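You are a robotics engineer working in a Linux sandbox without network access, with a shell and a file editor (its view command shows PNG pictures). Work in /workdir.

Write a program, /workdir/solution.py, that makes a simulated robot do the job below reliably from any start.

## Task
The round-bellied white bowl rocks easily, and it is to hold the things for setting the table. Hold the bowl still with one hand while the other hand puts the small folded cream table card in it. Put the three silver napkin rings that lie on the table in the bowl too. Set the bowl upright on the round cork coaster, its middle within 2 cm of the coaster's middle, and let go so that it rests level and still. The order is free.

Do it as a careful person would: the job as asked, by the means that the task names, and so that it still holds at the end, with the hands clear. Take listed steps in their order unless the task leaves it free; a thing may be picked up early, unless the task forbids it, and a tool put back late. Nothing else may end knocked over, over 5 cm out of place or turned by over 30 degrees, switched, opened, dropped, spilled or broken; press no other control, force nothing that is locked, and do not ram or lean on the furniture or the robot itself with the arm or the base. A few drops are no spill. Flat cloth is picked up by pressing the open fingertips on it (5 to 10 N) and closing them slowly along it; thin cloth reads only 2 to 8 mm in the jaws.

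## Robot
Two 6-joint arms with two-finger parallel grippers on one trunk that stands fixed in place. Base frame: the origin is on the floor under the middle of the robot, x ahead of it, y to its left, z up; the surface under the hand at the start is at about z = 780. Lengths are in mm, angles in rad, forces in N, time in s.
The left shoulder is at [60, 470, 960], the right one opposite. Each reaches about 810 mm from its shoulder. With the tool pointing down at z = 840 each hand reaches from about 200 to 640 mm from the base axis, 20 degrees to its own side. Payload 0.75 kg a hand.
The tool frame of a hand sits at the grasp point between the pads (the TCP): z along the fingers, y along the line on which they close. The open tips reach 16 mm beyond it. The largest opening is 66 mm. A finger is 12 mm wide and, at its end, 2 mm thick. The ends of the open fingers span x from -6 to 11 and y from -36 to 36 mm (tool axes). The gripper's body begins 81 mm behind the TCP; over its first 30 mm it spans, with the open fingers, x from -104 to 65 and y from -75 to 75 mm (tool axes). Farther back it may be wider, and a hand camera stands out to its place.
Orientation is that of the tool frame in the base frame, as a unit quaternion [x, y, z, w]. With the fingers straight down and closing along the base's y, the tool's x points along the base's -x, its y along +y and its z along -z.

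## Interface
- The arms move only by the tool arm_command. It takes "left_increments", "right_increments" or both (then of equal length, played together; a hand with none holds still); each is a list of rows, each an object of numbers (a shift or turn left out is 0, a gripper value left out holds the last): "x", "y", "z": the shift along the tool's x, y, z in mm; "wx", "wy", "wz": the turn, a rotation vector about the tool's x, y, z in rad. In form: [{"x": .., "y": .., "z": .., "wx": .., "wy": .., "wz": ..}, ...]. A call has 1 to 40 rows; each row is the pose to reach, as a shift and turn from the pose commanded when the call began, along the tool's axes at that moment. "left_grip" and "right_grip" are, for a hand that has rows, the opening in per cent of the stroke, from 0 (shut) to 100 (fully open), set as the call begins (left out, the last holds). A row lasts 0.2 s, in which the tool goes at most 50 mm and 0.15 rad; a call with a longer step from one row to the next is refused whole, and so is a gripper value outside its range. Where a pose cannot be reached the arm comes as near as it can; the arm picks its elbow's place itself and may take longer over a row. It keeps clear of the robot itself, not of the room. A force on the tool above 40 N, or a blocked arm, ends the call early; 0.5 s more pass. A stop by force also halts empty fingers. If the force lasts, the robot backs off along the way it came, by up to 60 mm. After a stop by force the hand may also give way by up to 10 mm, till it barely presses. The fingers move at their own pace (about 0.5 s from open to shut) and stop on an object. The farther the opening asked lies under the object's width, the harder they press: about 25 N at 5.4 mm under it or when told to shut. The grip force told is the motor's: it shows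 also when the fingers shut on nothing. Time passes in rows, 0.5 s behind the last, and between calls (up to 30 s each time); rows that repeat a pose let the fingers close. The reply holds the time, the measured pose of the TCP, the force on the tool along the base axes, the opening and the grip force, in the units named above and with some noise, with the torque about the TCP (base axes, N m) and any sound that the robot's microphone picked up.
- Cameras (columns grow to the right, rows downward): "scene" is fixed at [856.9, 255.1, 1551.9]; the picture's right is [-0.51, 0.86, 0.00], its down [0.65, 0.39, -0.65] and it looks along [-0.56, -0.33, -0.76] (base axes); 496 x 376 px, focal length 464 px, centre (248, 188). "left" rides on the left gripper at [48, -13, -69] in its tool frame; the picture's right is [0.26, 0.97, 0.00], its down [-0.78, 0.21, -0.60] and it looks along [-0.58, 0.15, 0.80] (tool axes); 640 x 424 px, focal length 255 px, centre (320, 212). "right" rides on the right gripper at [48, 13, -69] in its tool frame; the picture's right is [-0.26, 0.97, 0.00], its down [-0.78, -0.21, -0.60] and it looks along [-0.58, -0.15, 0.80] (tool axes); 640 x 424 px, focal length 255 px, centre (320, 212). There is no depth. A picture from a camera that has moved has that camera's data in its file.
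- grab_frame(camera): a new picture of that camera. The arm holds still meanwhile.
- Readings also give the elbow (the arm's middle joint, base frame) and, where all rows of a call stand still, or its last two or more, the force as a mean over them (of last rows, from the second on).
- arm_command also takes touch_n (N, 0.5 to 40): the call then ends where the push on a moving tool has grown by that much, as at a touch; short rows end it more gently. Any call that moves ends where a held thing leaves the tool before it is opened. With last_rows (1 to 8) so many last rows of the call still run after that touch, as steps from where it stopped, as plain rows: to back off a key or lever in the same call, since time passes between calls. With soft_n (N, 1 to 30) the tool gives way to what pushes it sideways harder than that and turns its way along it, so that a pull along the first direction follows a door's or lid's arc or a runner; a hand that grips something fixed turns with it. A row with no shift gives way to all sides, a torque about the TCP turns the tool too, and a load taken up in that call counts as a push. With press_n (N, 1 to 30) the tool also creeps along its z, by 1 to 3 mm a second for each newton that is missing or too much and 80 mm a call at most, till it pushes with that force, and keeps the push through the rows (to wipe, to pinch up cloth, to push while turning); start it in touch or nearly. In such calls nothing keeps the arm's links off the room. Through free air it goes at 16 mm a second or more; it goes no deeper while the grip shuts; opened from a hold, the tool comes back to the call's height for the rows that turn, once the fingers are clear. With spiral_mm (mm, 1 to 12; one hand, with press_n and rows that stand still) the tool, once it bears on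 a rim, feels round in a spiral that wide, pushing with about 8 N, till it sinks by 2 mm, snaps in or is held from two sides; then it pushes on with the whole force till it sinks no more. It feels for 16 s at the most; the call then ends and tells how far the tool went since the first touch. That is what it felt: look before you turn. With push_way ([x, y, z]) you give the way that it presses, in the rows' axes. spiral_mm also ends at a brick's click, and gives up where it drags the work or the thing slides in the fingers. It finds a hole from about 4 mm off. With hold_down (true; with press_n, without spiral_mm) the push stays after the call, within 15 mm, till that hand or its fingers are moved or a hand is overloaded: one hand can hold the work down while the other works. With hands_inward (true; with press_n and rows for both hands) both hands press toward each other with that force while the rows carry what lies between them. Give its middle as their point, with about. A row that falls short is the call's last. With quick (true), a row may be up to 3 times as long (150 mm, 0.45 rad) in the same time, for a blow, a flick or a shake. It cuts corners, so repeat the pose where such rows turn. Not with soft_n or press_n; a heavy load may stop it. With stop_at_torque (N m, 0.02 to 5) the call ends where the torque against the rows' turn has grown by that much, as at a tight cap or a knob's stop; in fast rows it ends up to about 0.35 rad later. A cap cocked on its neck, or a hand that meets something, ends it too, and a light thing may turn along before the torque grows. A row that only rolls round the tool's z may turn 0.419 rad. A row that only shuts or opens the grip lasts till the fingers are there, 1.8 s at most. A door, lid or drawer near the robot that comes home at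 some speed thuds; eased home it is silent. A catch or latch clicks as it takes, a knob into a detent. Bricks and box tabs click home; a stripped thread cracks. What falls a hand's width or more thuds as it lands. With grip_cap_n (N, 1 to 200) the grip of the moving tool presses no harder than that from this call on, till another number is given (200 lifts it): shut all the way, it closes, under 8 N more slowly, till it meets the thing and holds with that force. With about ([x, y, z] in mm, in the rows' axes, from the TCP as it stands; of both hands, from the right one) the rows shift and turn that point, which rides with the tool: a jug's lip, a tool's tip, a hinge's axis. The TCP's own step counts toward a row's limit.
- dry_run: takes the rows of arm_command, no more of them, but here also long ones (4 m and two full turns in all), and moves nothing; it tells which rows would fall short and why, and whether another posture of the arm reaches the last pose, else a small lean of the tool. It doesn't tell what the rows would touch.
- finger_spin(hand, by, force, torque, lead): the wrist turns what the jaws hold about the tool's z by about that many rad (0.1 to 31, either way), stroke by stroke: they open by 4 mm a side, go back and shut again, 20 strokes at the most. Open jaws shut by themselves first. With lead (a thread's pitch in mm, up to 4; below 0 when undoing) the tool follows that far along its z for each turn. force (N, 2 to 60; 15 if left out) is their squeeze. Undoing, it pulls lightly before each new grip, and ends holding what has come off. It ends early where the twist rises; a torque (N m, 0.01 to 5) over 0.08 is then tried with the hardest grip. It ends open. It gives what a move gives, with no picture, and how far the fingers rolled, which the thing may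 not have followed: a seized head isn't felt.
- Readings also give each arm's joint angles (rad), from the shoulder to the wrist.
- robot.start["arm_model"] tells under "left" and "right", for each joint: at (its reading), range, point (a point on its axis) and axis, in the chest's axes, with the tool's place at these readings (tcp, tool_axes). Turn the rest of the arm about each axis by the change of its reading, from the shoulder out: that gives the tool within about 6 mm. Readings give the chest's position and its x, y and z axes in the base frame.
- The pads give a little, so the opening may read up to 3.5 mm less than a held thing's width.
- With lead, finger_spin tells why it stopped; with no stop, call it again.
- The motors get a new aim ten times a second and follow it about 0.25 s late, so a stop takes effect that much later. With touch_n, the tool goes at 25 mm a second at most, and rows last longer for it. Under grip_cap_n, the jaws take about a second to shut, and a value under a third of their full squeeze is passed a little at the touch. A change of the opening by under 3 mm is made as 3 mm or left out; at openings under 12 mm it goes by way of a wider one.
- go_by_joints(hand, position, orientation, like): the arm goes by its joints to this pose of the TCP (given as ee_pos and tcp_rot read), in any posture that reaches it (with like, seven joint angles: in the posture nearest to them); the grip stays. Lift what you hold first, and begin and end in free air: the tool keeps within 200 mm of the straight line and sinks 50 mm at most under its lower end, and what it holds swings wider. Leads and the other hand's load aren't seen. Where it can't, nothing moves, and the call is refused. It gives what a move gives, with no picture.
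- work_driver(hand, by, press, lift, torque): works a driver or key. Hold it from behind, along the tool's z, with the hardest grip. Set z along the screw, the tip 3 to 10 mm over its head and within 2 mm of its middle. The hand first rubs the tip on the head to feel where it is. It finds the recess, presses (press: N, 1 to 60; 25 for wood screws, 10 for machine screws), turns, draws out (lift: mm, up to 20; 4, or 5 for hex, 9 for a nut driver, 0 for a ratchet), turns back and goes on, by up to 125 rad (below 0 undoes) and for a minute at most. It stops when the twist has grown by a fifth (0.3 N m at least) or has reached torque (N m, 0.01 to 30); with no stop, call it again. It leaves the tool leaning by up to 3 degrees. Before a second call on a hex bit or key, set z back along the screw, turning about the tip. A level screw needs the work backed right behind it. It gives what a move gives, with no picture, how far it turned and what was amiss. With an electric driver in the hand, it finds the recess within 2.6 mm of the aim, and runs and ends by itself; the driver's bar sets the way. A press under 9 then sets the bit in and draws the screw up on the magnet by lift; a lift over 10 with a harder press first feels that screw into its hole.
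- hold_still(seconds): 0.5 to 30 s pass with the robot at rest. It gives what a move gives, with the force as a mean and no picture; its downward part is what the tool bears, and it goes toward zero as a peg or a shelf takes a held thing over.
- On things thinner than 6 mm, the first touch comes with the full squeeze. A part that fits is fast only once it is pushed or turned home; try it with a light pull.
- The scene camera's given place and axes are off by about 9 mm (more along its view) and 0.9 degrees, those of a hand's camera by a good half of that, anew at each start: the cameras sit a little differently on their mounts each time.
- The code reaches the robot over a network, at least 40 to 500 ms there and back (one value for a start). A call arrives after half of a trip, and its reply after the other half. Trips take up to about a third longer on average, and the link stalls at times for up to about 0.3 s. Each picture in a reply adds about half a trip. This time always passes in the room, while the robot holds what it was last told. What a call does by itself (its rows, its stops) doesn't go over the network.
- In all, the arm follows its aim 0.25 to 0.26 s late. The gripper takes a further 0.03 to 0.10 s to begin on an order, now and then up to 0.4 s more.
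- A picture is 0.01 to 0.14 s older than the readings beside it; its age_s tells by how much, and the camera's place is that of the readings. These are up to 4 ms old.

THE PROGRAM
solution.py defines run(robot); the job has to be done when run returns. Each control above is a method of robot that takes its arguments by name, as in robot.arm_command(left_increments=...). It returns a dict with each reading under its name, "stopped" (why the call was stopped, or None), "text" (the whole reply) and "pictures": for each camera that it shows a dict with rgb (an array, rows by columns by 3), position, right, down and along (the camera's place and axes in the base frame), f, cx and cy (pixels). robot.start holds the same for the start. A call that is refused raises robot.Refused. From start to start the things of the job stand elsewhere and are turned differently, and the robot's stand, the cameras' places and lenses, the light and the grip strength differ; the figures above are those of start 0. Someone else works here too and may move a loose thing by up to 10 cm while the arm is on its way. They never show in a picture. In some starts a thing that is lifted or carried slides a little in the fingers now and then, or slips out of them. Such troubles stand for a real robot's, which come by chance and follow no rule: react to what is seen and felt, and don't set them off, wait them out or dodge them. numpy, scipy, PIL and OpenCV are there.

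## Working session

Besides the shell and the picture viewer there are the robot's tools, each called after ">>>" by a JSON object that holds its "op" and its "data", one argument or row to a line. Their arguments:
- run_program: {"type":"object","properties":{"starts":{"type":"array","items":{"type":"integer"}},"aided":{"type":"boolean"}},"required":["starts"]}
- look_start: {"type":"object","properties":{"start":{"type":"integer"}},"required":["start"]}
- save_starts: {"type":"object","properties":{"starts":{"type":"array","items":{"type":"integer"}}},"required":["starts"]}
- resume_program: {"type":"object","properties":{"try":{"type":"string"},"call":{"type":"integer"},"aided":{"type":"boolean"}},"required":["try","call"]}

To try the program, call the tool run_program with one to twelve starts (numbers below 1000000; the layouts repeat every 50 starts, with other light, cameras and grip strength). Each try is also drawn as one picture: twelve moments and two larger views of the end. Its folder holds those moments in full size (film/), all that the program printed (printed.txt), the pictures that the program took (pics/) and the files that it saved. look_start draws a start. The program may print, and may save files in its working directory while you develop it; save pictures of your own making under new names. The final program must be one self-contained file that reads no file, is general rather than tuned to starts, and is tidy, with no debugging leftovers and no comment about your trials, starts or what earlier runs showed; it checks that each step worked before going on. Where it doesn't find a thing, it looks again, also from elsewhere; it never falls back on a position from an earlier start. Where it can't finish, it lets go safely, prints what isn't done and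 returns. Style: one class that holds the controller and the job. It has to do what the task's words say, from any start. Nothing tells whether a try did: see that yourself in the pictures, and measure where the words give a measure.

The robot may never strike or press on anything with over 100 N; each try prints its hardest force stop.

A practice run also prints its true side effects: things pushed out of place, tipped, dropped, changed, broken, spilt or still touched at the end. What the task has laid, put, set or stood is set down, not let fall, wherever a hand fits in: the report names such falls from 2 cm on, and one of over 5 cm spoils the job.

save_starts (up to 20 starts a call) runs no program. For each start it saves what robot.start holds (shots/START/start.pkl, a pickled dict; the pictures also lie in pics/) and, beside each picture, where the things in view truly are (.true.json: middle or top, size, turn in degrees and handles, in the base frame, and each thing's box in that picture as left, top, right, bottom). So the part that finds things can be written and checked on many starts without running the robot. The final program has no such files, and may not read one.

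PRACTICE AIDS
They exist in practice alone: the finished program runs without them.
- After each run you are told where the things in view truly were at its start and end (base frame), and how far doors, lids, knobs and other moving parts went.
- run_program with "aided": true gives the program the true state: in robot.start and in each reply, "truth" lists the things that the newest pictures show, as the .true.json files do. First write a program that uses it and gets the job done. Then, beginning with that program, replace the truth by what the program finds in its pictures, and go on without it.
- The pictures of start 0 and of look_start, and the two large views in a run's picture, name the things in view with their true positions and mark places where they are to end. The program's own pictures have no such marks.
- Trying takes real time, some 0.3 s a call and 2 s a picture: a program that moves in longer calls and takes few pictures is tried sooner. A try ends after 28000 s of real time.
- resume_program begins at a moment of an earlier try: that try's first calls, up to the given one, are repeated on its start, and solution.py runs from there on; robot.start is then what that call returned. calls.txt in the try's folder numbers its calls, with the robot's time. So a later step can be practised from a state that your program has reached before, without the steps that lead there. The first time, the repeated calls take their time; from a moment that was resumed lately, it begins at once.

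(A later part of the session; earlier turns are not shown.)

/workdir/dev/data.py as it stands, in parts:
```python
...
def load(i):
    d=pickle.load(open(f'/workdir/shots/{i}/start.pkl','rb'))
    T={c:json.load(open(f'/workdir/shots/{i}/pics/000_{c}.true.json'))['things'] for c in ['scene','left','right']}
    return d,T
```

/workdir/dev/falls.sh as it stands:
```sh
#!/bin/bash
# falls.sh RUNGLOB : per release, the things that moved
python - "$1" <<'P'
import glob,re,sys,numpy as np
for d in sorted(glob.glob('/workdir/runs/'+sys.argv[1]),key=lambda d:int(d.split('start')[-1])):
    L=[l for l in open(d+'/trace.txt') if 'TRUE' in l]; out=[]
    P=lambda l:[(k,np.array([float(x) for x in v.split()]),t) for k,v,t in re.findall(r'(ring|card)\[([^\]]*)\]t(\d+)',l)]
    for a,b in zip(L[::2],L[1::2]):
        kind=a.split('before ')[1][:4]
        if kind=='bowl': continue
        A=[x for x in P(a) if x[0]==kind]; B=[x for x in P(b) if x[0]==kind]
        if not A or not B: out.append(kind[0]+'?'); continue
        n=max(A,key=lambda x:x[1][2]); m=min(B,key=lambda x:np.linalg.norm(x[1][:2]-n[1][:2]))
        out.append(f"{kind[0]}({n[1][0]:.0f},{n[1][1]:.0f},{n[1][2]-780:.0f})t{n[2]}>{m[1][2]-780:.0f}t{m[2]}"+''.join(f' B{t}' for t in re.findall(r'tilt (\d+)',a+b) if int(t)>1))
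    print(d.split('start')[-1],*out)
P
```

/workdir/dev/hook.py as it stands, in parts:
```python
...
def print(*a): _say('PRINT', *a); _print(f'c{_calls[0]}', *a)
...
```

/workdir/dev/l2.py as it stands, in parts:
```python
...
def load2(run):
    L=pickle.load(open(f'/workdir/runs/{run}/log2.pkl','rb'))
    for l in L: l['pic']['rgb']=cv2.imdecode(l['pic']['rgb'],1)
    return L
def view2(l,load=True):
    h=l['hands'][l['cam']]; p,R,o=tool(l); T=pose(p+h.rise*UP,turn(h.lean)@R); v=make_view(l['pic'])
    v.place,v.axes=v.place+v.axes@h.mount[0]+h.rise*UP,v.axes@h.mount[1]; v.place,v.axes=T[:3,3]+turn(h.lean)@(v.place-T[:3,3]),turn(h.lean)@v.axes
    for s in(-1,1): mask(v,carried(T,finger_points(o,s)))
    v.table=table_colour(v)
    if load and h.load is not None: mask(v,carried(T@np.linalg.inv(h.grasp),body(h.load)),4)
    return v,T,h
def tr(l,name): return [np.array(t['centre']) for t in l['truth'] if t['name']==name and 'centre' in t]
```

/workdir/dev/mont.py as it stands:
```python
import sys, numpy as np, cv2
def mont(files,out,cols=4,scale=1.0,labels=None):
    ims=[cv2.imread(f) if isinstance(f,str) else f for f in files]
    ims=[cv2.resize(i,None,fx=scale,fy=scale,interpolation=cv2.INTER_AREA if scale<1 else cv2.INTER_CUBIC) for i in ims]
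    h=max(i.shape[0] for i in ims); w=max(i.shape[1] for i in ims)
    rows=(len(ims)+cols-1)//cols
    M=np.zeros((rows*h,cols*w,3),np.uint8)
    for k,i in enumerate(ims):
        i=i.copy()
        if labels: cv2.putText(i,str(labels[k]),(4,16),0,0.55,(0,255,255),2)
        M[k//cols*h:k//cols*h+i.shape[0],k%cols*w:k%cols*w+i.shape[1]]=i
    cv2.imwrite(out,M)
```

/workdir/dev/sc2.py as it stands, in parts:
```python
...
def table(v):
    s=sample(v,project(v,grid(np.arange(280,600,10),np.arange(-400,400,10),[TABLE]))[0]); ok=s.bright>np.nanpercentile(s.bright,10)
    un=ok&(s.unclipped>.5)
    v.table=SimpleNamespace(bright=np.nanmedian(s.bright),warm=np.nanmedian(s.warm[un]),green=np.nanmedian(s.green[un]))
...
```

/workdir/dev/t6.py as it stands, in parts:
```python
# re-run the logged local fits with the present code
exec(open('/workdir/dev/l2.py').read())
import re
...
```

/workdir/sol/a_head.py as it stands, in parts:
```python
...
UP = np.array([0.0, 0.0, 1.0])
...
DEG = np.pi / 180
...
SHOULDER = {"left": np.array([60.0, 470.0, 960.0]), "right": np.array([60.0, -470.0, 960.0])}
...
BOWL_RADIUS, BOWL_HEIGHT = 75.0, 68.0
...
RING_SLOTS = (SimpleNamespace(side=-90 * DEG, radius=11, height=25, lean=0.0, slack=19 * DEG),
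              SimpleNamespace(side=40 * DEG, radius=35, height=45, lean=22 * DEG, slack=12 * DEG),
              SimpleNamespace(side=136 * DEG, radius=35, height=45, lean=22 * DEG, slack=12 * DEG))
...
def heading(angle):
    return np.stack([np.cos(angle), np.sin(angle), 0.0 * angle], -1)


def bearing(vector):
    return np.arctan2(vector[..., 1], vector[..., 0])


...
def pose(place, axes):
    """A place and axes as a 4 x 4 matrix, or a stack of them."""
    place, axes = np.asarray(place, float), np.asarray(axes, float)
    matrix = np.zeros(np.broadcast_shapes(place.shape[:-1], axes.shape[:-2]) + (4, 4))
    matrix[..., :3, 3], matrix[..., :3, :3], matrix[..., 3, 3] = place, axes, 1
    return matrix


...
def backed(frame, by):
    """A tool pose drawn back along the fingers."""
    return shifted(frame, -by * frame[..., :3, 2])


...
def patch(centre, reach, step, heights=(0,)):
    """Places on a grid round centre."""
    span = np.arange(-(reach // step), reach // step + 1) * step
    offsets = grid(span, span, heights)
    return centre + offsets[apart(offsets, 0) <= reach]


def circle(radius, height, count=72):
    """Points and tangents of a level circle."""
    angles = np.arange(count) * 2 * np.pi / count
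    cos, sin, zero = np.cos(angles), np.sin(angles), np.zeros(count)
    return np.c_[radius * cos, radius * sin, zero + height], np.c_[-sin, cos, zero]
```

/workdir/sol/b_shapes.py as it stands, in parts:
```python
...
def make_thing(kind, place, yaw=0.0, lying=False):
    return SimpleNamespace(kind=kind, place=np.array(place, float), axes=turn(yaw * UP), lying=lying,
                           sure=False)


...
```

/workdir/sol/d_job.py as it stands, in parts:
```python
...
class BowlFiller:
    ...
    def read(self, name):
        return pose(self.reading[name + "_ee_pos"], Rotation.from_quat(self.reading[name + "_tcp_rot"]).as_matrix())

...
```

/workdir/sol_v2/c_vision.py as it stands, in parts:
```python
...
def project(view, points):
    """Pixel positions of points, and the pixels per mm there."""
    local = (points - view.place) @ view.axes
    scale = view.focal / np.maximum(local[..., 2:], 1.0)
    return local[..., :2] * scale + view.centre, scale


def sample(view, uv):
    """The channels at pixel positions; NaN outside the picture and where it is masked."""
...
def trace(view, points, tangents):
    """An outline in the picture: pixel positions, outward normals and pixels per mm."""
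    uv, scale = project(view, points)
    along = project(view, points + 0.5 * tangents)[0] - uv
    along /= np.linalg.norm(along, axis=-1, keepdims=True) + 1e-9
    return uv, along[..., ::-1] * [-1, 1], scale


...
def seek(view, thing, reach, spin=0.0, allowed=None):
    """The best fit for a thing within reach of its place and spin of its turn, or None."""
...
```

View /workdir/runs/027_start22/film.png

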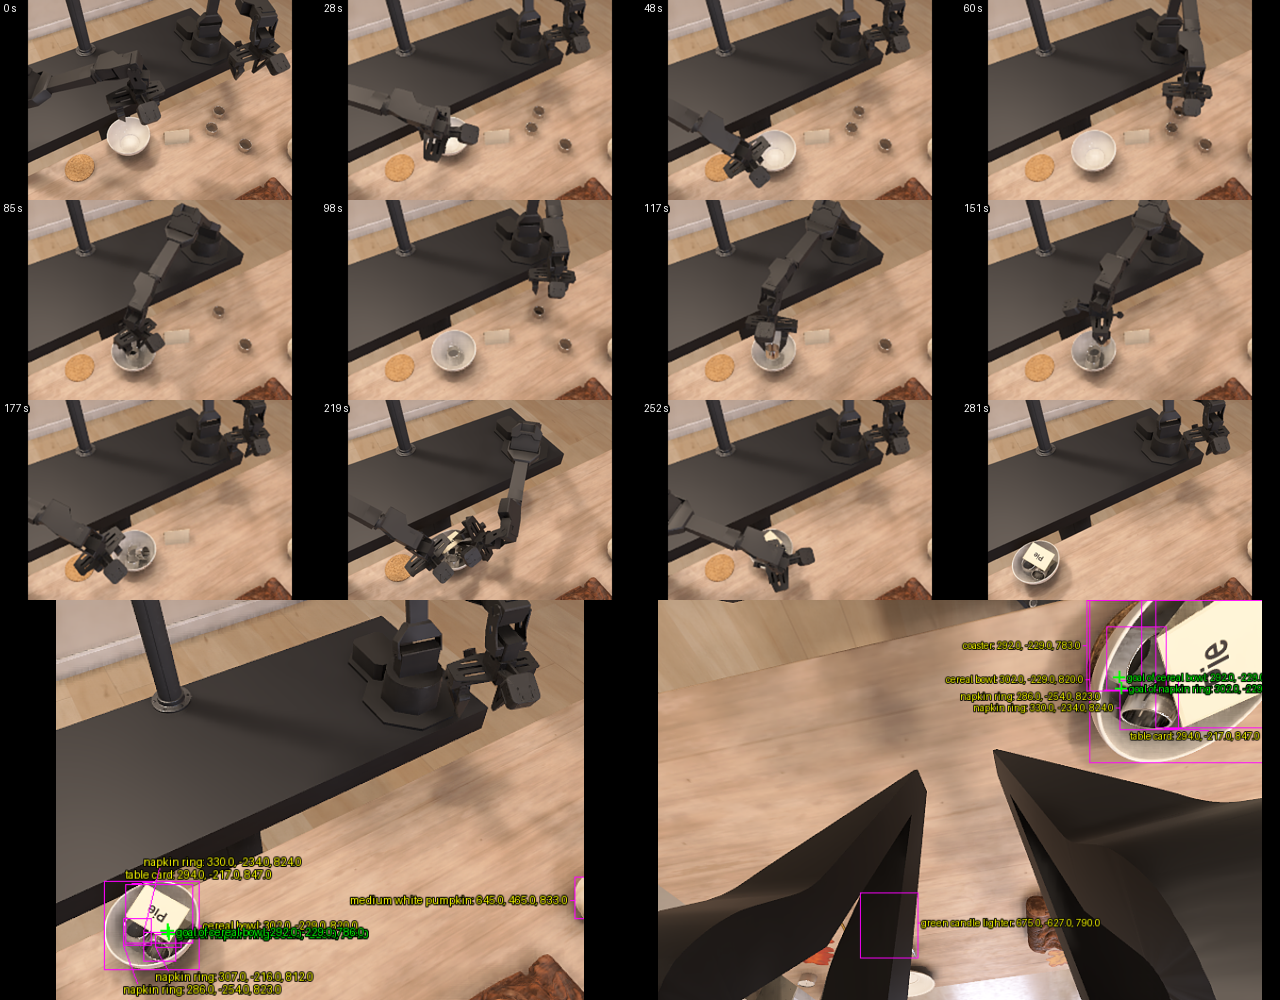

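```bash
cd /workdir && grep "out of reach" runs/027_start21/trace.txt | cut -c90-600; grep -v " cmd " runs/027_start21/trace.txt | sed -n 1,40p | cut -c1-150; python - <<'P'
import pickle
L=pickle.load(open('runs/027_start21/log2.pkl','rb'))
for l in L:
    if 40<l['call']<56: print(l['call'],l['cam'],l['r']['right_joint angles'],l['r']['right_ee_pos'])
P
```

```text
pproached as far as the arm can: row 1 (row 1: the arm can't take that pose from this posture; short by 0.0 mm and 0.052 rad)

   0.0 c  2 find bowl[ 361. -120.]
   0.0 c  2 look_round bowl[ 361. -120.]
   8.1 c  5     seek #2 bowl 135 q1.00 s1.00 [ 368. -131.  775.] d [  7. -11.  -5.] tilt [-1.  2.] 0.7s
   8.1 c  5 find coaster[ 337. -372.]
   8.1 c  5 look_round coaster[ 337. -372.]
  11.7 c  7     seek #3 coaster 135 q1.00 s1.00 [ 334. -408.  780.] d [ -3. -36.  -0.] tilt [-0. -2.] 0.5s
  11.7 c  7 find ring[398. 230.]
  11.7 c  7 look_round ring[398. 230.]
  16.5 c 10     seek #4 ring 135 q0.84 s1.00 [524. 164. 779.] d [127. -66.  -1.] tilt [ 0. -0.] 0.3s
  16.5 c 10     seek #4 ring 45 q0.12 s1.00 [553. 182. 793.] d [23.  2. 13.] tilt [ 0. -0.] 0.0s
  16.5 c 10     seek #4 card 45 q0.70 s0.19 [392.  81. 785.] d [ -5. -15.   5.] tilt [ 0. -0.] 0.3s
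  16.5 c 10 find ring[595.  78.]
  16.5 c 10 look_round ring[595.  78.]
  20.2 c 12     seek #5 ring 135 q0.83 s1.00 [590.  62. 781.] d [ -5. -16.   1.] tilt [ 0. -0.] 0.3s
  20.2 c 12     seek #5 ring 45 q0.16 s0.48 [525. 204. 780.] d [-5. 24.  0.] tilt [0. 0.] 0.0s
  20.2 c 12     seek card 45 none
  20.2 c 12 find ring[530. 180.]
  20.2 c 12 look_round ring[530. 180.]
  23.6 c 14     seek #6 ring 135 q0.30 s1.00 [649. 134. 793.] d [119. -46.  13.] tilt [0. 0.] 0.3s
  23.6 c 14 look_round ring[530. 180.]
  27.9 c 16     seek #7 ring 135 q0.22 s0.50 [651. 181. 787.] d [121.   1.   7.] tilt [-0.  0.] 0.4s
  31.9 c 18 look_round ring[530. 180.]
  35.1 c 20     seek #9 ring 135 q0.82 s1.00 [395. 212. 779.] d [ -3. -18.  -1.] tilt [ 0. -0.] 0.4s
  35.1 c 20     seek #9 card 45 q0.30 s0.49 [407.  88. 784.] d [10. -8.  4.] tilt [ 0. -0.] 0.3s
  35.1 c 20 find card[397.  96.]
  35.1 c 20 look_round card[397.  96.]
  38.4 c 22     seek #10 card 135 q0.87 s1.00 [391.  84. 786.] d [ -6. -12.   6.] tilt [0. 0.] 0.4s
  38.4 c 22     seek #10 cardL 135 q0.40 s1.00 [412.  96. 780.] d [15.  0. -0.] tilt [-1.  4.] 0.5s
  38.4 c 22 clear_away card[390.  85.]
  38.4 c 22 take card[390.  85.]
  43.8 c 25     seek #11 card 35 q0.74 s1.00 [392.  85. 779.] d [ 2. -0. -1.] tilt [0. 0.] 0.1s
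  46.4 c 27     seek #12 card 15 q0.72 s1.00 [393.  85. 779.] d [ 1. -0. -1.] tilt [0. 0.] 0.0s
  54.1 c 30 lift left
  56.1 c 31 put_aside left
  56.1 c 31 set_down left
  62.6 c 34 let_go left
  67.4 c 36 bring_bowl
  67.4 c 36 take bowl[ 361. -134.]
  74.4 c 40     seek #13 bowl 35 q1.00 s0.43 [ 363. -134.  769.] d [  2.  -1. -11.] tilt [0. 2.] 0.1s
  77.1 c 42     seek #14 bowl 15 q0.86 s0.28 [ 357. -131.  781.] d [0. 2. 1.] tilt [0. 0.] 0.0s
42 right [0.567, 0.459, 0.0, 1.649, 0.276, 1.047, -0.272] [409.4, -191.7, 854.7]
50 scene [0.792, 0.586, 0.0, 1.527, 0.248, 0.878, 0.346] [387.4, -83.8, 828.5]
```

```bash
cd /workdir && cat > dev/inb.py <<'P'
import sys,pickle,cv2,glob,numpy as np; sys.path.insert(0,'/workdir/dev')
from mont import mont
def after(glob_):
    for run in sorted(glob.glob('/workdir/runs/'+glob_),key=lambda d:int(d.split('start')[-1])):
        L=pickle.load(open(run+'/log2.pkl','rb'))
        yield run,[l for l in L[2:] if l['cam']!='scene' and not l['fits']],L
if __name__=='__main__':
    ims=[];lab=[]
    for run,A,L in list(after('027_*'))[:5]:
        for l in A[-4:]:
            ims.append(cv2.imdecode(l['pic']['rgb'],1)[:,:,::-1].copy()); lab.append(run.split('start')[-1])
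    mont(ims,'/workdir/dev/m.png',4,.5,lab)
P
python dev/inb.py
```

```text
(no output)
```

View /workdir/dev/m.png

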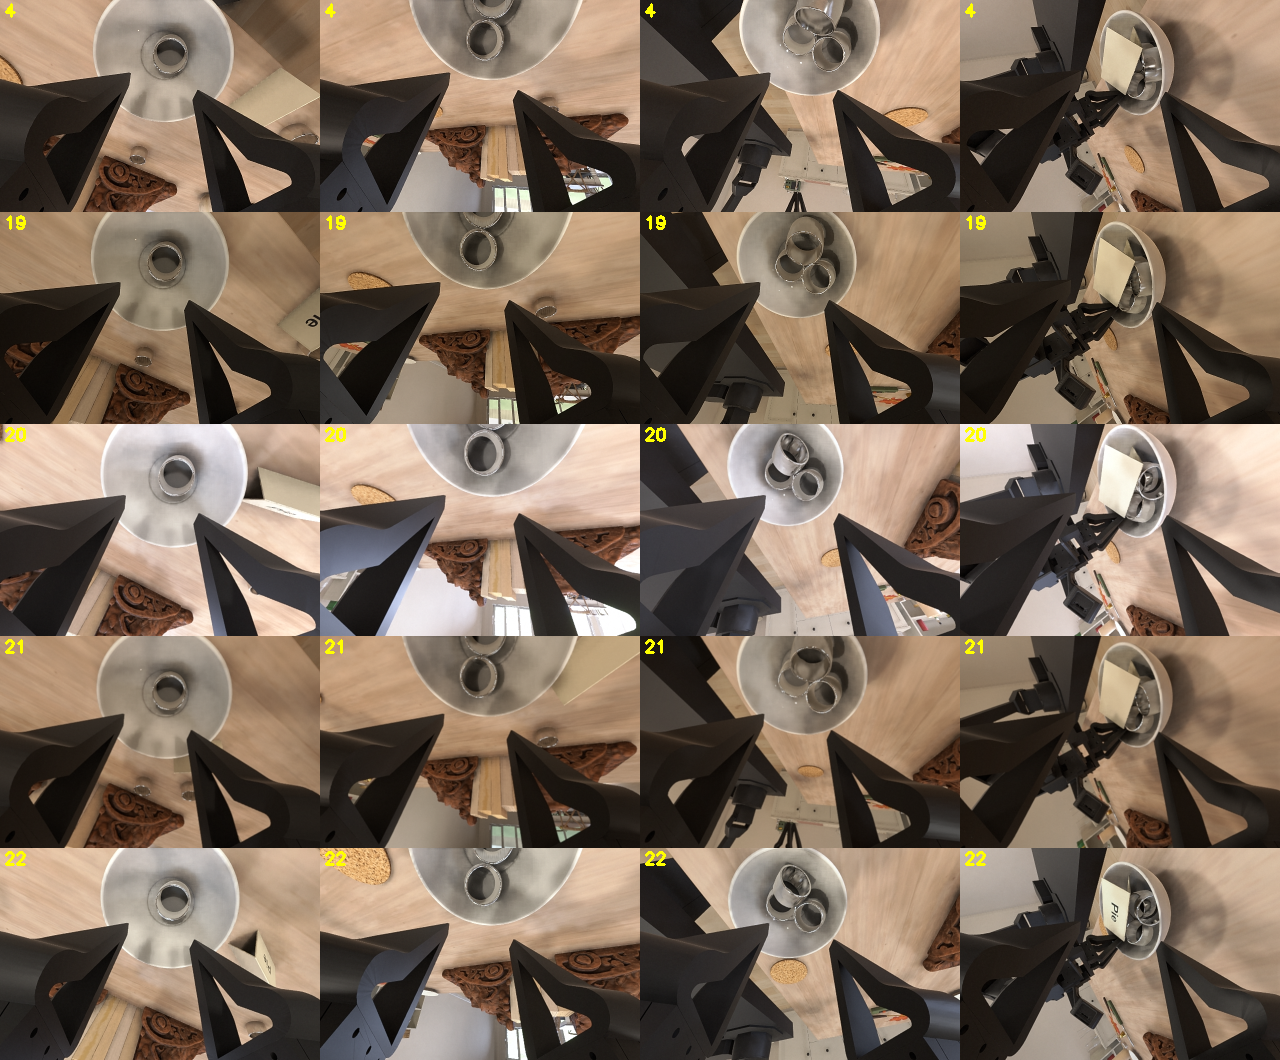

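```bash
cd /workdir && sed -i "s/    L=\[l for l in open(d+'\/trace.txt') if 'TRUE' in l\]; out=\[\]/    L=[l for l in open(d+'\/trace.txt') if 'TRUE' in l]; out=[]; L=[l for i,l in enumerate(L) if 'after' in l or i+1<len(L) and 'after' in L[i+1]]/" dev/falls.sh && dev/falls.sh '027_*'; for d in runs/02[0147]_*; do grep -B4 "PRINT.*slipped" $d/trace.txt | awk -v n=$(basename $d) '{ $1=""; s=s" |"$0 } /PRINT/{print n, s; s=""}' | sed 's/F \[[^]]*\]//g; s/  */ /g' | cut -c1-330; done
```

```text
4 r(-1,-11,25)t9>22t0 r(29,21,44)t24>39t28 r(-25,27,48)t23>45t40 c(0,-11,80)t52>60t85
19 r(-1,-12,25)t9>22t0 r(28,21,46)t23>41t26 r(-25,26,46)t21>46t21 c(4,-12,77)t51>59t86
20 r(-1,-11,27)t14>22t0 r(29,23,47)t25>40t32 r(-23,26,55)t14>35t56 c(4,-13,77)t49>59t86
21 r(2,-11,25)t8>22t0 r(28,19,42)t22>40t26 r(-24,26,45)t20>45t20 c(4,-10,78)t50>60t85
22 r(-0,-11,27)t14>22t0 r(29,19,48)t25>39t28 r(-20,32,52)t10>36t56 c(-3,-10,81)t50>62t74
23 r(-1,-12,26)t10>22t0 r(29,21,47)t22>41t24 r(-23,27,48)t23>46t24 c(2,-12,78)t50>59t86
24 r(-1,-9,26)t10>22t0 r(26,23,48)t16>39t28 r(-29,24,49)t24>45t39 c(5,-15,80)t50>59t86
25 r(-0,-13,28)t7>22t0 r(-23,25,48)t10>35t57 r(28,24,48)t20>41t29 c(1,-10,80)t49>59t86
26 r(0,-13,27)t12>22t0 r(30,20,45)t25>41t32 r(-26,25,44)t21>44t21 c(4,-12,77)t51>60t85
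27 r(1,-12,25)t7>22t0 r(30,17,44)t24>40t27 r(-18,29,57)t21>36t57 c(2,-9,77)t49>60t84
29 r(-2,-11,26)t1>22t0 r(24,22,43)t23>40t25 r(-26,23,49)t5>35t57 c(4,-13,76)t50>63t73
30 r(2,-12,26)t9>22t0 r(-26,25,48)t22>41t34 r(33,20,51)t11>45t23 c(3,-14,79)t49>60t84
024_start18 | c127 cmd l 5 [367. 142. 828.] o 18.8 | c127 lift left | c128 cmd l 5 [365. 146. 850.] o 18.8 | c129 cmd l 14 [370. 143. 920.] o 0.0 stopped in row 14 (left hand): the held thing left the tool; the commanded pose is now the measured one | c129 PRINT the card slipped out of the left hand
024_start28 | c 21 lift right | c 22 cmd r 5 [ 515. -119. 848.] o 9.6 | c 22 set_down right | c 23 cmd r 8 [384. -88. 866.] o 3.0 | c 23 PRINT the bowl slipped out of the right hand
027_start22 | c125 cmd l 13 [ 291. 421. 1003.] o 66.0 | c125 set_on_coaster | c125 lift right | c126 cmd r 5 [ 363. -120. 870.] o 3.0 | c126 PRINT the bowl slipped out of the right hand
027_start29 | c149 cmd l 5 [441. 94. 830.] o 17.4 | c149 lift left | c150 cmd l 5 [436. 98. 847.] o 17.6 | c151 cmd l 4 [434. 99. 905.] o 0.0 stopped in row 4 (left hand): the held thing left the tool; the commanded pose is now the measured one | c151 PRINT the card slipped out of the left hand
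```

```bash
cd /workdir && cat dev/l2.py; python - <<'P'
import pickle
L=pickle.load(open('runs/027_start21/log2.pkl','rb'))
print(L[-8]['truth'][:2])
P
```

```text
exec(open('/workdir/dev/logs.py').read())
def load2(run):
    L=pickle.load(open(f'/workdir/runs/{run}/log2.pkl','rb'))
    for l in L: l['pic']['rgb']=cv2.imdecode(l['pic']['rgb'],1)
    return L
def view2(l,load=True):
    h=l['hands'][l['cam']]; p,R,o=tool(l); T=pose(p+h.rise*UP,turn(h.lean)@R); v=make_view(l['pic'])
    v.place,v.axes=v.place+v.axes@h.mount[0]+h.rise*UP,v.axes@h.mount[1]; v.place,v.axes=T[:3,3]+turn(h.lean)@(v.place-T[:3,3]),turn(h.lean)@v.axes
    for s in(-1,1): mask(v,carried(T,finger_points(o,s)))
    v.table=table_colour(v)
    if load and h.load is not None: mask(v,carried(T@np.linalg.inv(h.grasp),body(h.load)),4)
    return v,T,h
def tr(l,name): return [np.array(t['centre']) for t in l['truth'] if t['name']==name and 'centre' in t]
[{'name': 'cereal bowl', 'centre': [368.0, -22.0, 814.0], 'size': [150.0, 148.0, 68.0], 'yaw': 118.0, 'tilt': 0, 'foot_top_z': [780.0, 848.0]}, {'name': 'table card', 'centre': [347.0, -1.0, 895.0], 'size': [90.0, 46.0, 55.0], 'yaw': 108.0, 'tilt': 50, 'foot_top_z': [859.0, 931.0], 'handles': [[362.0, 4.0, 908.0]]}]
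```

```bash
cd /workdir && cat > dev/t13.py <<'P'
exec(open('/workdir/dev/l2.py').read())
import glob
np.set_printoptions(precision=2,suppress=True,linewidth=200)
def paper_share(v,b):
    rim=sample(v,project(v,b.place+circle(BOWL_RADIUS-3,BOWL_HEIGHT-2)[0])[0])
    ins=sample(v,project(v,patch(b.place+BOWL_HEIGHT*UP,55,3))[0])
    dg,dw=ins.green-np.nanmedian(rim.green),ins.warm-np.nanmedian(rim.warm)
    ok=np.isfinite(dg)
    return [np.mean(((dg>g)&(dw>w)&(ins.bright>np.nanmedian(rim.bright)-.5))[ok]) for g,w in((.015,.04),(.025,.08),(.02,0))]
def busy(v,c):
    P=patch(c,20,2); uv,sc=project(v,P); 
    m=sample(v,uv).bright; n=[sample(v,uv+2*sc*np.array(d)).bright for d in((1,0),(-1,0),(0,1),(0,-1))]
    e=np.maximum(abs(2*m-n[0]-n[1]),abs(2*m-n[2]-n[3])); ok=np.isfinite(e)
    return np.mean(e[ok]>.15) if ok.mean()>.15 else np.nan
for run in sorted(glob.glob('/workdir/runs/027_*')):
    L=load2(run.split('/')[-1]); A=[l for l in L[2:] if l['cam']!='scene' and not l['fits']][-4:]; out=[]
    for k,l in enumerate(A):
        v,T,h=view2(l); c=tr(l,'cereal bowl')[0]; b=make_thing('bowl',[c[0],c[1],780]); f=seek(v,b,40); b.place=f.place
        side=bearing(b.place-SHOULDER['left'])-12*DEG
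        s=f'q{f.quality:.2f}/{f.seen:.1f} '+str(np.array(paper_share(v,b)))
        if k<3: s=f'q{f.quality:.2f}/{f.seen:.1f} {paper_share(v,b)[0]:.2f} '+str(np.array([busy(v,b.place+x.radius*heading(x.side+side)+x.height*UP) for x in RING_SLOTS]))
        out.append(s)
    print(run.split('start')[-1],*out,sep='|')
P
python dev/t13.py
```

```text
19|q0.98/0.6 0.00 [0.37 0.05 0.07]|q1.00/0.6 0.00 [0.31 0.41 0.12]|q1.00/0.7 0.00 [0.3  0.37 0.37]|q0.76/1.0 [0.66 0.03 0.33]
20|q1.00/0.6 0.00 [0.28 0.03 0.05]|q0.98/0.5 0.00 [ nan 0.39 0.09]|q1.00/0.7 0.00 [0.38 0.38 0.7 ]|q0.74/1.0 [0.37 0.   0.54]
21|q0.95/0.7 0.00 [0.36 0.02 0.04]|q0.95/0.6 0.00 [0.3  0.38 0.07]|q0.97/0.7 0.00 [0.18 0.28 0.34]|q0.73/1.0 [0.68 0.04 0.38]
22|q0.98/0.6 0.00 [0.43 0.03 0.05]|q1.02/0.6 0.00 [0.41 0.37 0.13]|q1.01/0.7 0.00 [0.38 0.41 0.7 ]|q0.83/0.9 [0.14 0.01 0.32]
23|q0.99/0.6 0.00 [0.38 0.03 0.04]|q0.99/0.5 0.00 [ nan 0.36 0.09]|q1.00/0.7 0.00 [0.23 0.26 0.38]|q0.77/1.0 [0.28 0.01 0.58]
24|q0.99/0.6 0.00 [0.36 0.07 0.03]|q1.01/0.5 0.00 [ nan 0.36 0.1 ]|q1.00/0.6 0.00 [0.25 0.41 0.38]|q0.77/0.9 [0.42 0.03 0.08]
25|q0.97/0.6 0.01 [0.34 0.02 0.05]|q1.02/0.7 0.00 [0.32 0.03 0.57]|q1.00/0.7 0.00 [0.35 0.4  0.47]|q0.76/1.0 [0.47 0.01 0.55]
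26|q0.94/0.6 0.00 [0.38 0.04 0.05]|q0.95/0.6 0.00 [0.39 0.4  0.11]|q0.99/0.7 0.00 [0.22 0.32 0.42]|q0.82/1.0 [0.67 0.24 0.58]
27|q0.94/0.6 0.01 [0.36 0.04 0.06]|q0.99/0.6 0.00 [0.39 0.31 0.14]|q1.00/0.7 0.00 [0.32 0.34 0.73]|q0.79/0.9 [0.64 0.02 0.43]
29|q1.00/0.7 0.00 [0.27 0.03 0.07]|q1.00/0.6 0.00 [0.4  0.39 0.12]|q1.02/0.8 0.00 [0.35 0.34 0.7 ]|q0.79/1.0 [0.3  0.02 0.41]
30|q0.89/0.6 0.00 [0.38 0.04 0.05]|q0.98/0.7 0.00 [0.34 0.06 0.34]|q0.97/0.5 0.00 [ nan 0.4  0.29]|q0.75/1.0 [0.66 0.01 0.64]
4|q0.95/0.6 0.00 [0.39 0.05 0.05]|q0.97/0.6 0.00 [0.4  0.35 0.15]|q1.00/0.7 0.00 [0.22 0.29 0.53]|q0.83/1.0 [0.67 0.19 0.62]
```

```bash
cd /workdir && cat > dev/t14.py <<'P'
exec(open('/workdir/dev/l2.py').read())
import glob
from mont import mont
np.set_printoptions(precision=3,suppress=True,linewidth=200)
ims=[]
for run in sorted(glob.glob('/workdir/runs/027_*')):
    L=load2(run.split('/')[-1]); A=[l for l in L[2:] if l['cam']!='scene' and not l['fits']][-2:]; out=[]
    for k,l in enumerate(A):
        v,T,h=view2(l); c=tr(l,'cereal bowl')[0]; b=make_thing('bowl',[c[0],c[1],780]); f=seek(v,b,40); b.place=f.place
        ins=sample(v,project(v,patch(b.place+BOWL_HEIGHT*UP,68,3))[0]); ok=np.isfinite(ins.green)
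        y=(ins.green-v.table.green)[ok]; w=(ins.warm-v.table.warm)[ok]; br=(ins.bright-v.table.bright)[ok]
        yel=y+0.2*w
        out.append(f"g{np.percentile(y,[10,50,80])} w{np.percentile(w,[10,50,80])} y{np.percentile(yel,[10,50,80])}")
    print(run.split('start')[-1],*out,sep='|')
P
python dev/t14.py
```

```text
19|g[0.014 0.021 0.026] w[-0.283 -0.204 -0.162] y[-0.04  -0.019 -0.006]|g[0.02  0.039 0.044] w[-0.151 -0.105 -0.09 ] y[-0.006  0.02   0.024]
20|g[0.015 0.021 0.03 ] w[-0.268 -0.19  -0.164] y[-0.036 -0.017 -0.002]|g[0.017 0.044 0.055] w[-0.179 -0.131 -0.096] y[-0.006  0.016  0.027]
21|g[0.016 0.022 0.027] w[-0.296 -0.214 -0.171] y[-0.036 -0.022 -0.012]|g[0.021 0.042 0.047] w[-0.147 -0.093 -0.078] y[-0.005  0.025  0.029]
22|g[0.015 0.026 0.033] w[-0.277 -0.207 -0.179] y[-0.039 -0.016 -0.003]|g[0.019 0.033 0.064] w[-0.187 -0.143 -0.108] y[-0.012  0.008  0.033]
23|g[0.019 0.025 0.029] w[-0.271 -0.196 -0.16 ] y[-0.031 -0.014 -0.004]|g[0.018 0.038 0.053] w[-0.158 -0.118 -0.096] y[-0.01   0.019  0.029]
24|g[0.013 0.02  0.026] w[-0.276 -0.205 -0.176] y[-0.041 -0.022 -0.01 ]|g[0.018 0.037 0.041] w[-0.182 -0.11  -0.098] y[-0.017  0.015  0.02 ]
25|g[0.01  0.02  0.031] w[-0.264 -0.22  -0.169] y[-0.04  -0.024 -0.003]|g[0.017 0.041 0.049] w[-0.156 -0.107 -0.092] y[-0.011  0.022  0.028]
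26|g[0.02  0.027 0.031] w[-0.255 -0.194 -0.169] y[-0.026 -0.014 -0.004]|g[0.024 0.047 0.056] w[-0.172 -0.121 -0.101] y[-0.008  0.026  0.032]
27|g[0.012 0.019 0.026] w[-0.269 -0.216 -0.174] y[-0.038 -0.024 -0.01 ]|g[0.016 0.037 0.043] w[-0.187 -0.12  -0.095] y[-0.019  0.012  0.023]
29|g[0.018 0.025 0.03 ] w[-0.272 -0.2   -0.164] y[-0.03  -0.017 -0.005]|g[0.016 0.039 0.066] w[-0.187 -0.119 -0.078] y[-0.008  0.025  0.04 ]
30|g[0.023 0.028 0.032] w[-0.191 -0.146 -0.13 ] y[-0.012 -0.001  0.004]|g[0.023 0.045 0.049] w[-0.156 -0.097 -0.086] y[-0.006  0.026  0.03 ]
4|g[0.018 0.024 0.029] w[-0.266 -0.199 -0.162] y[-0.03  -0.016 -0.006]|g[0.018 0.042 0.052] w[-0.158 -0.105 -0.087] y[-0.011  0.024  0.032]
```

```bash
cd /workdir; cat > dev/t15.py <<'P'
exec(open('/workdir/dev/l2.py').read())
import glob
np.set_printoptions(precision=0,suppress=True,linewidth=200)
ms=[]
for run in sorted(glob.glob('/workdir/runs/02[0147]_*')):
    L=pickle.load(open(run+'/log2.pkl','rb')); t=open(run+'/trace.txt').read()
    for l in L:
        for h in('left','right'):
            r=l['r']; T=pose(r[h+'_ee_pos'],Rotation.from_quat(r[h+'_tcp_rot']).as_matrix()); ms.append(round(np.linalg.norm(backed(T,200)[:3,3]-SHOULDER[h])))
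    import re
    for m in re.finditer(r'c *(\d+) PRINT the (\w+) is not where',t):
        c=int(m.group(1)); print(run.split('/')[-1],m.group(2),c)
        nm={'ring':'napkin ring','card':'table card','bowl':'cereal bowl','coaster':'coaster'}[m.group(2)]
        for l in [l for l in L if l['call']<=c][-3:]:
            print('   ',l['call'],l['cam'],np.array(l['r']['left_ee_pos']),np.array(l['r']['right_ee_pos']),*[x[:2] for x in tr(l,nm)])
print(sorted(ms)[:20])
P
python dev/t15.py
```

```text
020_start1 card 103
    96 right [292. 423. 995.] [387. -93. 871.] [351.  98.]
    101 left [391. 131. 902.] [381. -88. 835.] [351.  98.]
    103 left [386. 113. 858.] [381. -88. 835.] [351.  98.]
020_start2 bowl 52
    46 left [301. 116. 981.] [ 291. -423.  998.] [427. -31.]
    50 right [ 291.  422. 1001.] [ 481. -119.  925.] [427. -31.]
    52 right [ 291.  422. 1001.] [ 477. -100.  874.] [354. -15.]
020_start2 bowl 151
    143 left [315. 144. 857.] [376. -90. 839.] [330. -30.]
    149 left [281.  70. 936.] [376. -90. 839.] [330. -30.]
    151 left [296.  23. 906.] [376. -90. 839.] [330. -30.]
020_start3 card 149
    142 right [ 290.  423. 1000.] [ 376. -111.  922.] [459.  96.]
    144 right [ 290.  423. 1000.] [ 362. -106.  870.] [459.  96.]
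    149 left [408.  96. 909.] [356. -98. 835.] [468.  42.]
020_start3 bowl 196
    187 left [417.  94. 856.] [358. -98. 836.] [327. -31.]
    194 left [272.  65. 941.] [358. -98. 836.] [327. -31.]
    196 left [299.  39. 912.] [358. -98. 836.] [327. -31.]
020_start3 bowl 234
    226 left [313. 153. 854.] [359. -97. 836.] [329. -30.]
    232 left [270.  69. 940.] [359. -97. 836.] [328. -30.]
    234 left [296.  42. 910.] [359. -96. 836.] [328. -29.]
020_start3 coaster 298
    291 right [ 291.  421. 1005.] [ 490. -351.  921.] [ 481. -371.]
    293 right [ 291.  421. 1005.] [ 484. -344.  872.] [ 481. -371.]
    298 right [ 291.  421. 1005.] [ 463. -336.  868.] [ 481. -371.]
021_start11 ring 35
    29 scene [289. 422. 996.] [ 401. -132.  913.] [563.   4.] [291. 236.] [458. 212.]
    33 left [454. 214. 897.] [ 291. -421. 1000.] [563.   4.] [291. 236.] [458. 212.]
    35 left [457. 212. 847.] [ 291. -421. 1000.] [563.   4.] [291. 236.] [512. 237.]
021_start12 card 17
    12 left [277. 102. 997.] [ 292. -420.  996.] [307.  48.]
    15 left [356.  55. 906.] [ 292. -420.  996.] [307.  48.]
    17 left [343.  53. 865.] [ 292. -420.  996.] [330. 145.]
021_start17 bowl 32
    26 left [187. 253. 993.] [ 288. -423.  999.] [431. -93.]
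    28 left [297. 118. 994.] [ 288. -423.  999.] [431. -93.]
    32 right [ 292.  421. 1002.] [ 492. -163.  921.] [495. -62.]
021_start6 bowl 120
    111 left [391. 122. 904.] [376. -89. 843.] [332. -29.]
    113 left [402. 104. 861.] [376. -89. 843.] [332. -29.]
    120 left [282.  72. 940.] [375. -89. 843.] [332. -30.]
021_start6 bowl 152
    143 left [306. 167. 907.] [373. -89. 843.] [331. -29.]
    145 left [312. 151. 858.] [373. -89. 843.] [331. -29.]
    152 left [279.  73. 940.] [373. -89. 843.] [331. -29.]
021_start6 bowl 183
    175 left [277. 168. 904.] [370. -88. 844.] [330. -28.]
    177 left [282. 157. 858.] [370. -88. 844.] [330. -28.]
    183 left [276.  73. 941.] [370. -89. 843.] [330. -27.]
021_start6 bowl 215
    206 left [305. 180. 907.] [371. -87. 843.] [329. -27.]
    208 left [312. 166. 860.] [371. -87. 843.] [329. -27.]
    215 left [278.  74. 940.] [371. -87. 843.] [329. -26.]
021_start6 bowl 247
    239 left [305. 182. 906.] [368. -86. 842.] [328. -25.]
    241 left [310. 166. 856.] [368. -86. 842.] [328. -25.]
    247 left [276.  76. 940.] [368. -85. 842.] [328. -25.]
021_start6 bowl 279
    271 left [305. 181. 906.] [368. -84. 843.] [327. -24.]
    273 left [309. 168. 857.] [368. -84. 843.] [327. -24.]
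    279 left [277.  76. 941.] [368. -84. 843.] [327. -24.]
021_start6 bowl 311
    303 left [306. 181. 906.] [367. -83. 844.] [326. -22.]
    305 left [310. 168. 856.] [367. -83. 844.] [326. -22.]
    311 left [275.  77. 941.] [367. -83. 844.] [326. -22.]
021_start7 card 41
    36 left [328. 108. 979.] [ 293. -422.  997.] [339.  57.]
    39 left [348. 114. 903.] [ 293. -422.  997.] [339.  57.]
    41 left [346.  97. 853.] [ 293. -422.  997.] [313. -33.]
021_start9 card 27
    22 left [299.  46. 995.] [ 290. -425. 1000.] [300.   4.]
    25 left [344.  25. 911.] [ 290. -425. 1000.] [300.   4.]
    27 left [329.  27. 858.] [ 290. -425. 1000.] [334. -71.]
021_start9 bowl 171
    162 left [348. 167. 906.] [380. -87. 841.] [344. -28.]
    164 left [354. 150. 859.] [380. -87. 841.] [344. -28.]
    171 left [289.  74. 937.] [380. -86. 841.] [343. -28.]
021_start9 bowl 203
    195 left [302. 180. 901.] [381. -83. 838.] [343. -27.]
    197 left [310. 171. 856.] [382. -83. 838.] [343. -27.]
    203 left [291.  74. 939.] [382. -83. 838.] [343. -27.]
021_start9 bowl 235
    226 left [278. 169. 905.] [379. -86. 843.] [343. -26.]
    228 left [284. 152. 857.] [379. -86. 843.] [343. -26.]
    235 left [286.  75. 936.] [379. -86. 843.] [342. -26.]
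021_start9 bowl 268
    259 left [306. 181. 906.] [378. -82. 839.] [342. -24.]
    261 left [308. 168. 852.] [378. -82. 838.] [342. -24.]
    268 left [289.  78. 938.] [378. -82. 838.] [342. -24.]
021_start9 bowl 299
    291 left [304. 180. 904.] [379. -83. 841.] [342. -24.]
    293 left [311. 167. 854.] [379. -83. 841.] [342. -24.]
    299 left [286.  78. 937.] [379. -83. 841.] [342. -24.]
021_start9 bowl 332
    323 left [304. 183. 904.] [377. -83. 839.] [342. -24.]
    325 left [308. 166. 854.] [377. -83. 839.] [342. -24.]
    332 left [285.  79. 938.] [377. -83. 839.] [342. -24.]
021_start9 bowl 364
    356 left [305. 180. 901.] [378. -80. 840.] [342. -22.]
    358 left [309. 170. 856.] [378. -80. 840.] [342. -22.]
    364 left [288.  81. 938.] [379. -80. 839.] [342. -22.]
024_start4 coaster 126
    119 scene [360.  -5. 875.] [386. -85. 835.] [ 572. -281.]
    122 scene [420.  56. 927.] [386. -85. 834.] [ 572. -281.]
    126 right [ 289.  421. 1010.] [ 511. -205.  867.] [ 572. -281.]
024_start4 coaster 146
    139 right [ 289.  422. 1010.] [ 404. -106.  923.] [ 572. -281.]
    141 right [ 289.  422. 1010.] [400. -93. 869.] [ 572. -281.]
    146 right [ 289.  422. 1010.] [ 523. -201.  868.] [ 572. -281.]
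024_start4 coaster 166
    159 right [ 288.  422. 1010.] [ 405. -106.  923.] [ 572. -281.]
    161 right [ 288.  422. 1010.] [400. -92. 869.] [ 572. -281.]
    166 right [ 288.  422. 1010.] [ 512. -203.  863.] [ 572. -281.]
024_start4 coaster 186
    179 right [ 288.  422. 1010.] [ 405. -103.  921.] [ 572. -281.]
    181 right [ 288.  422. 1011.] [403. -94. 869.] [ 572. -281.]
    186 right [ 288.  422. 1011.] [ 512. -206.  861.] [ 572. -281.]
024_start4 coaster 206
    199 right [ 288.  422. 1011.] [ 405. -104.  923.] [ 572. -281.]
    201 right [ 288.  422. 1011.] [406. -92. 869.] [ 572. -281.]
    206 right [ 288.  422. 1011.] [ 521. -199.  863.] [ 572. -281.]
024_start4 coaster 226
    219 right [ 288.  422. 1011.] [ 409. -104.  922.] [ 572. -281.]
    221 right [ 288.  422. 1011.] [406. -90. 868.] [ 572. -281.]
    226 right [ 288.  422. 1011.] [ 520. -201.  861.] [ 572. -281.]
024_start6 ring 48
    42 scene [290. 422. 994.] [ 384. -109.  909.] [ 523. -107.] [332. 155.] [406. 209.]
    46 left [325. 146. 895.] [ 290. -422. 1002.] [ 523. -107.] [332. 155.] [406. 209.]
    48 left [330. 149. 844.] [ 290. -422. 1002.] [ 523. -107.] [306. 229.] [406. 209.]
027_start20 ring 35
    29 scene [290. 422. 999.] [ 386. -130.  916.] [430.  87.] [313. 308.] [422. 228.]
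    33 left [316. 303. 897.] [ 291. -421.  998.] [430.  87.] [313. 308.] [422. 228.]
    35 left [314. 305. 845.] [ 290. -421.  997.] [430.  87.] [278. 237.] [422. 228.]
027_start29 card 17
    12 left [ 284.  -14. 1003.] [ 293. -423.  997.] [330. -54.]
    15 left [334. -20. 916.] [ 292. -423.  997.] [330. -54.]
    17 left [334. -26. 864.] [ 292. -423.  997.] [352.   8.]
[256, 256, 257, 257, 258, 262, 268, 270, 271, 271, 273, 274, 282, 283, 284, 288, 290, 290, 292, 297]
```

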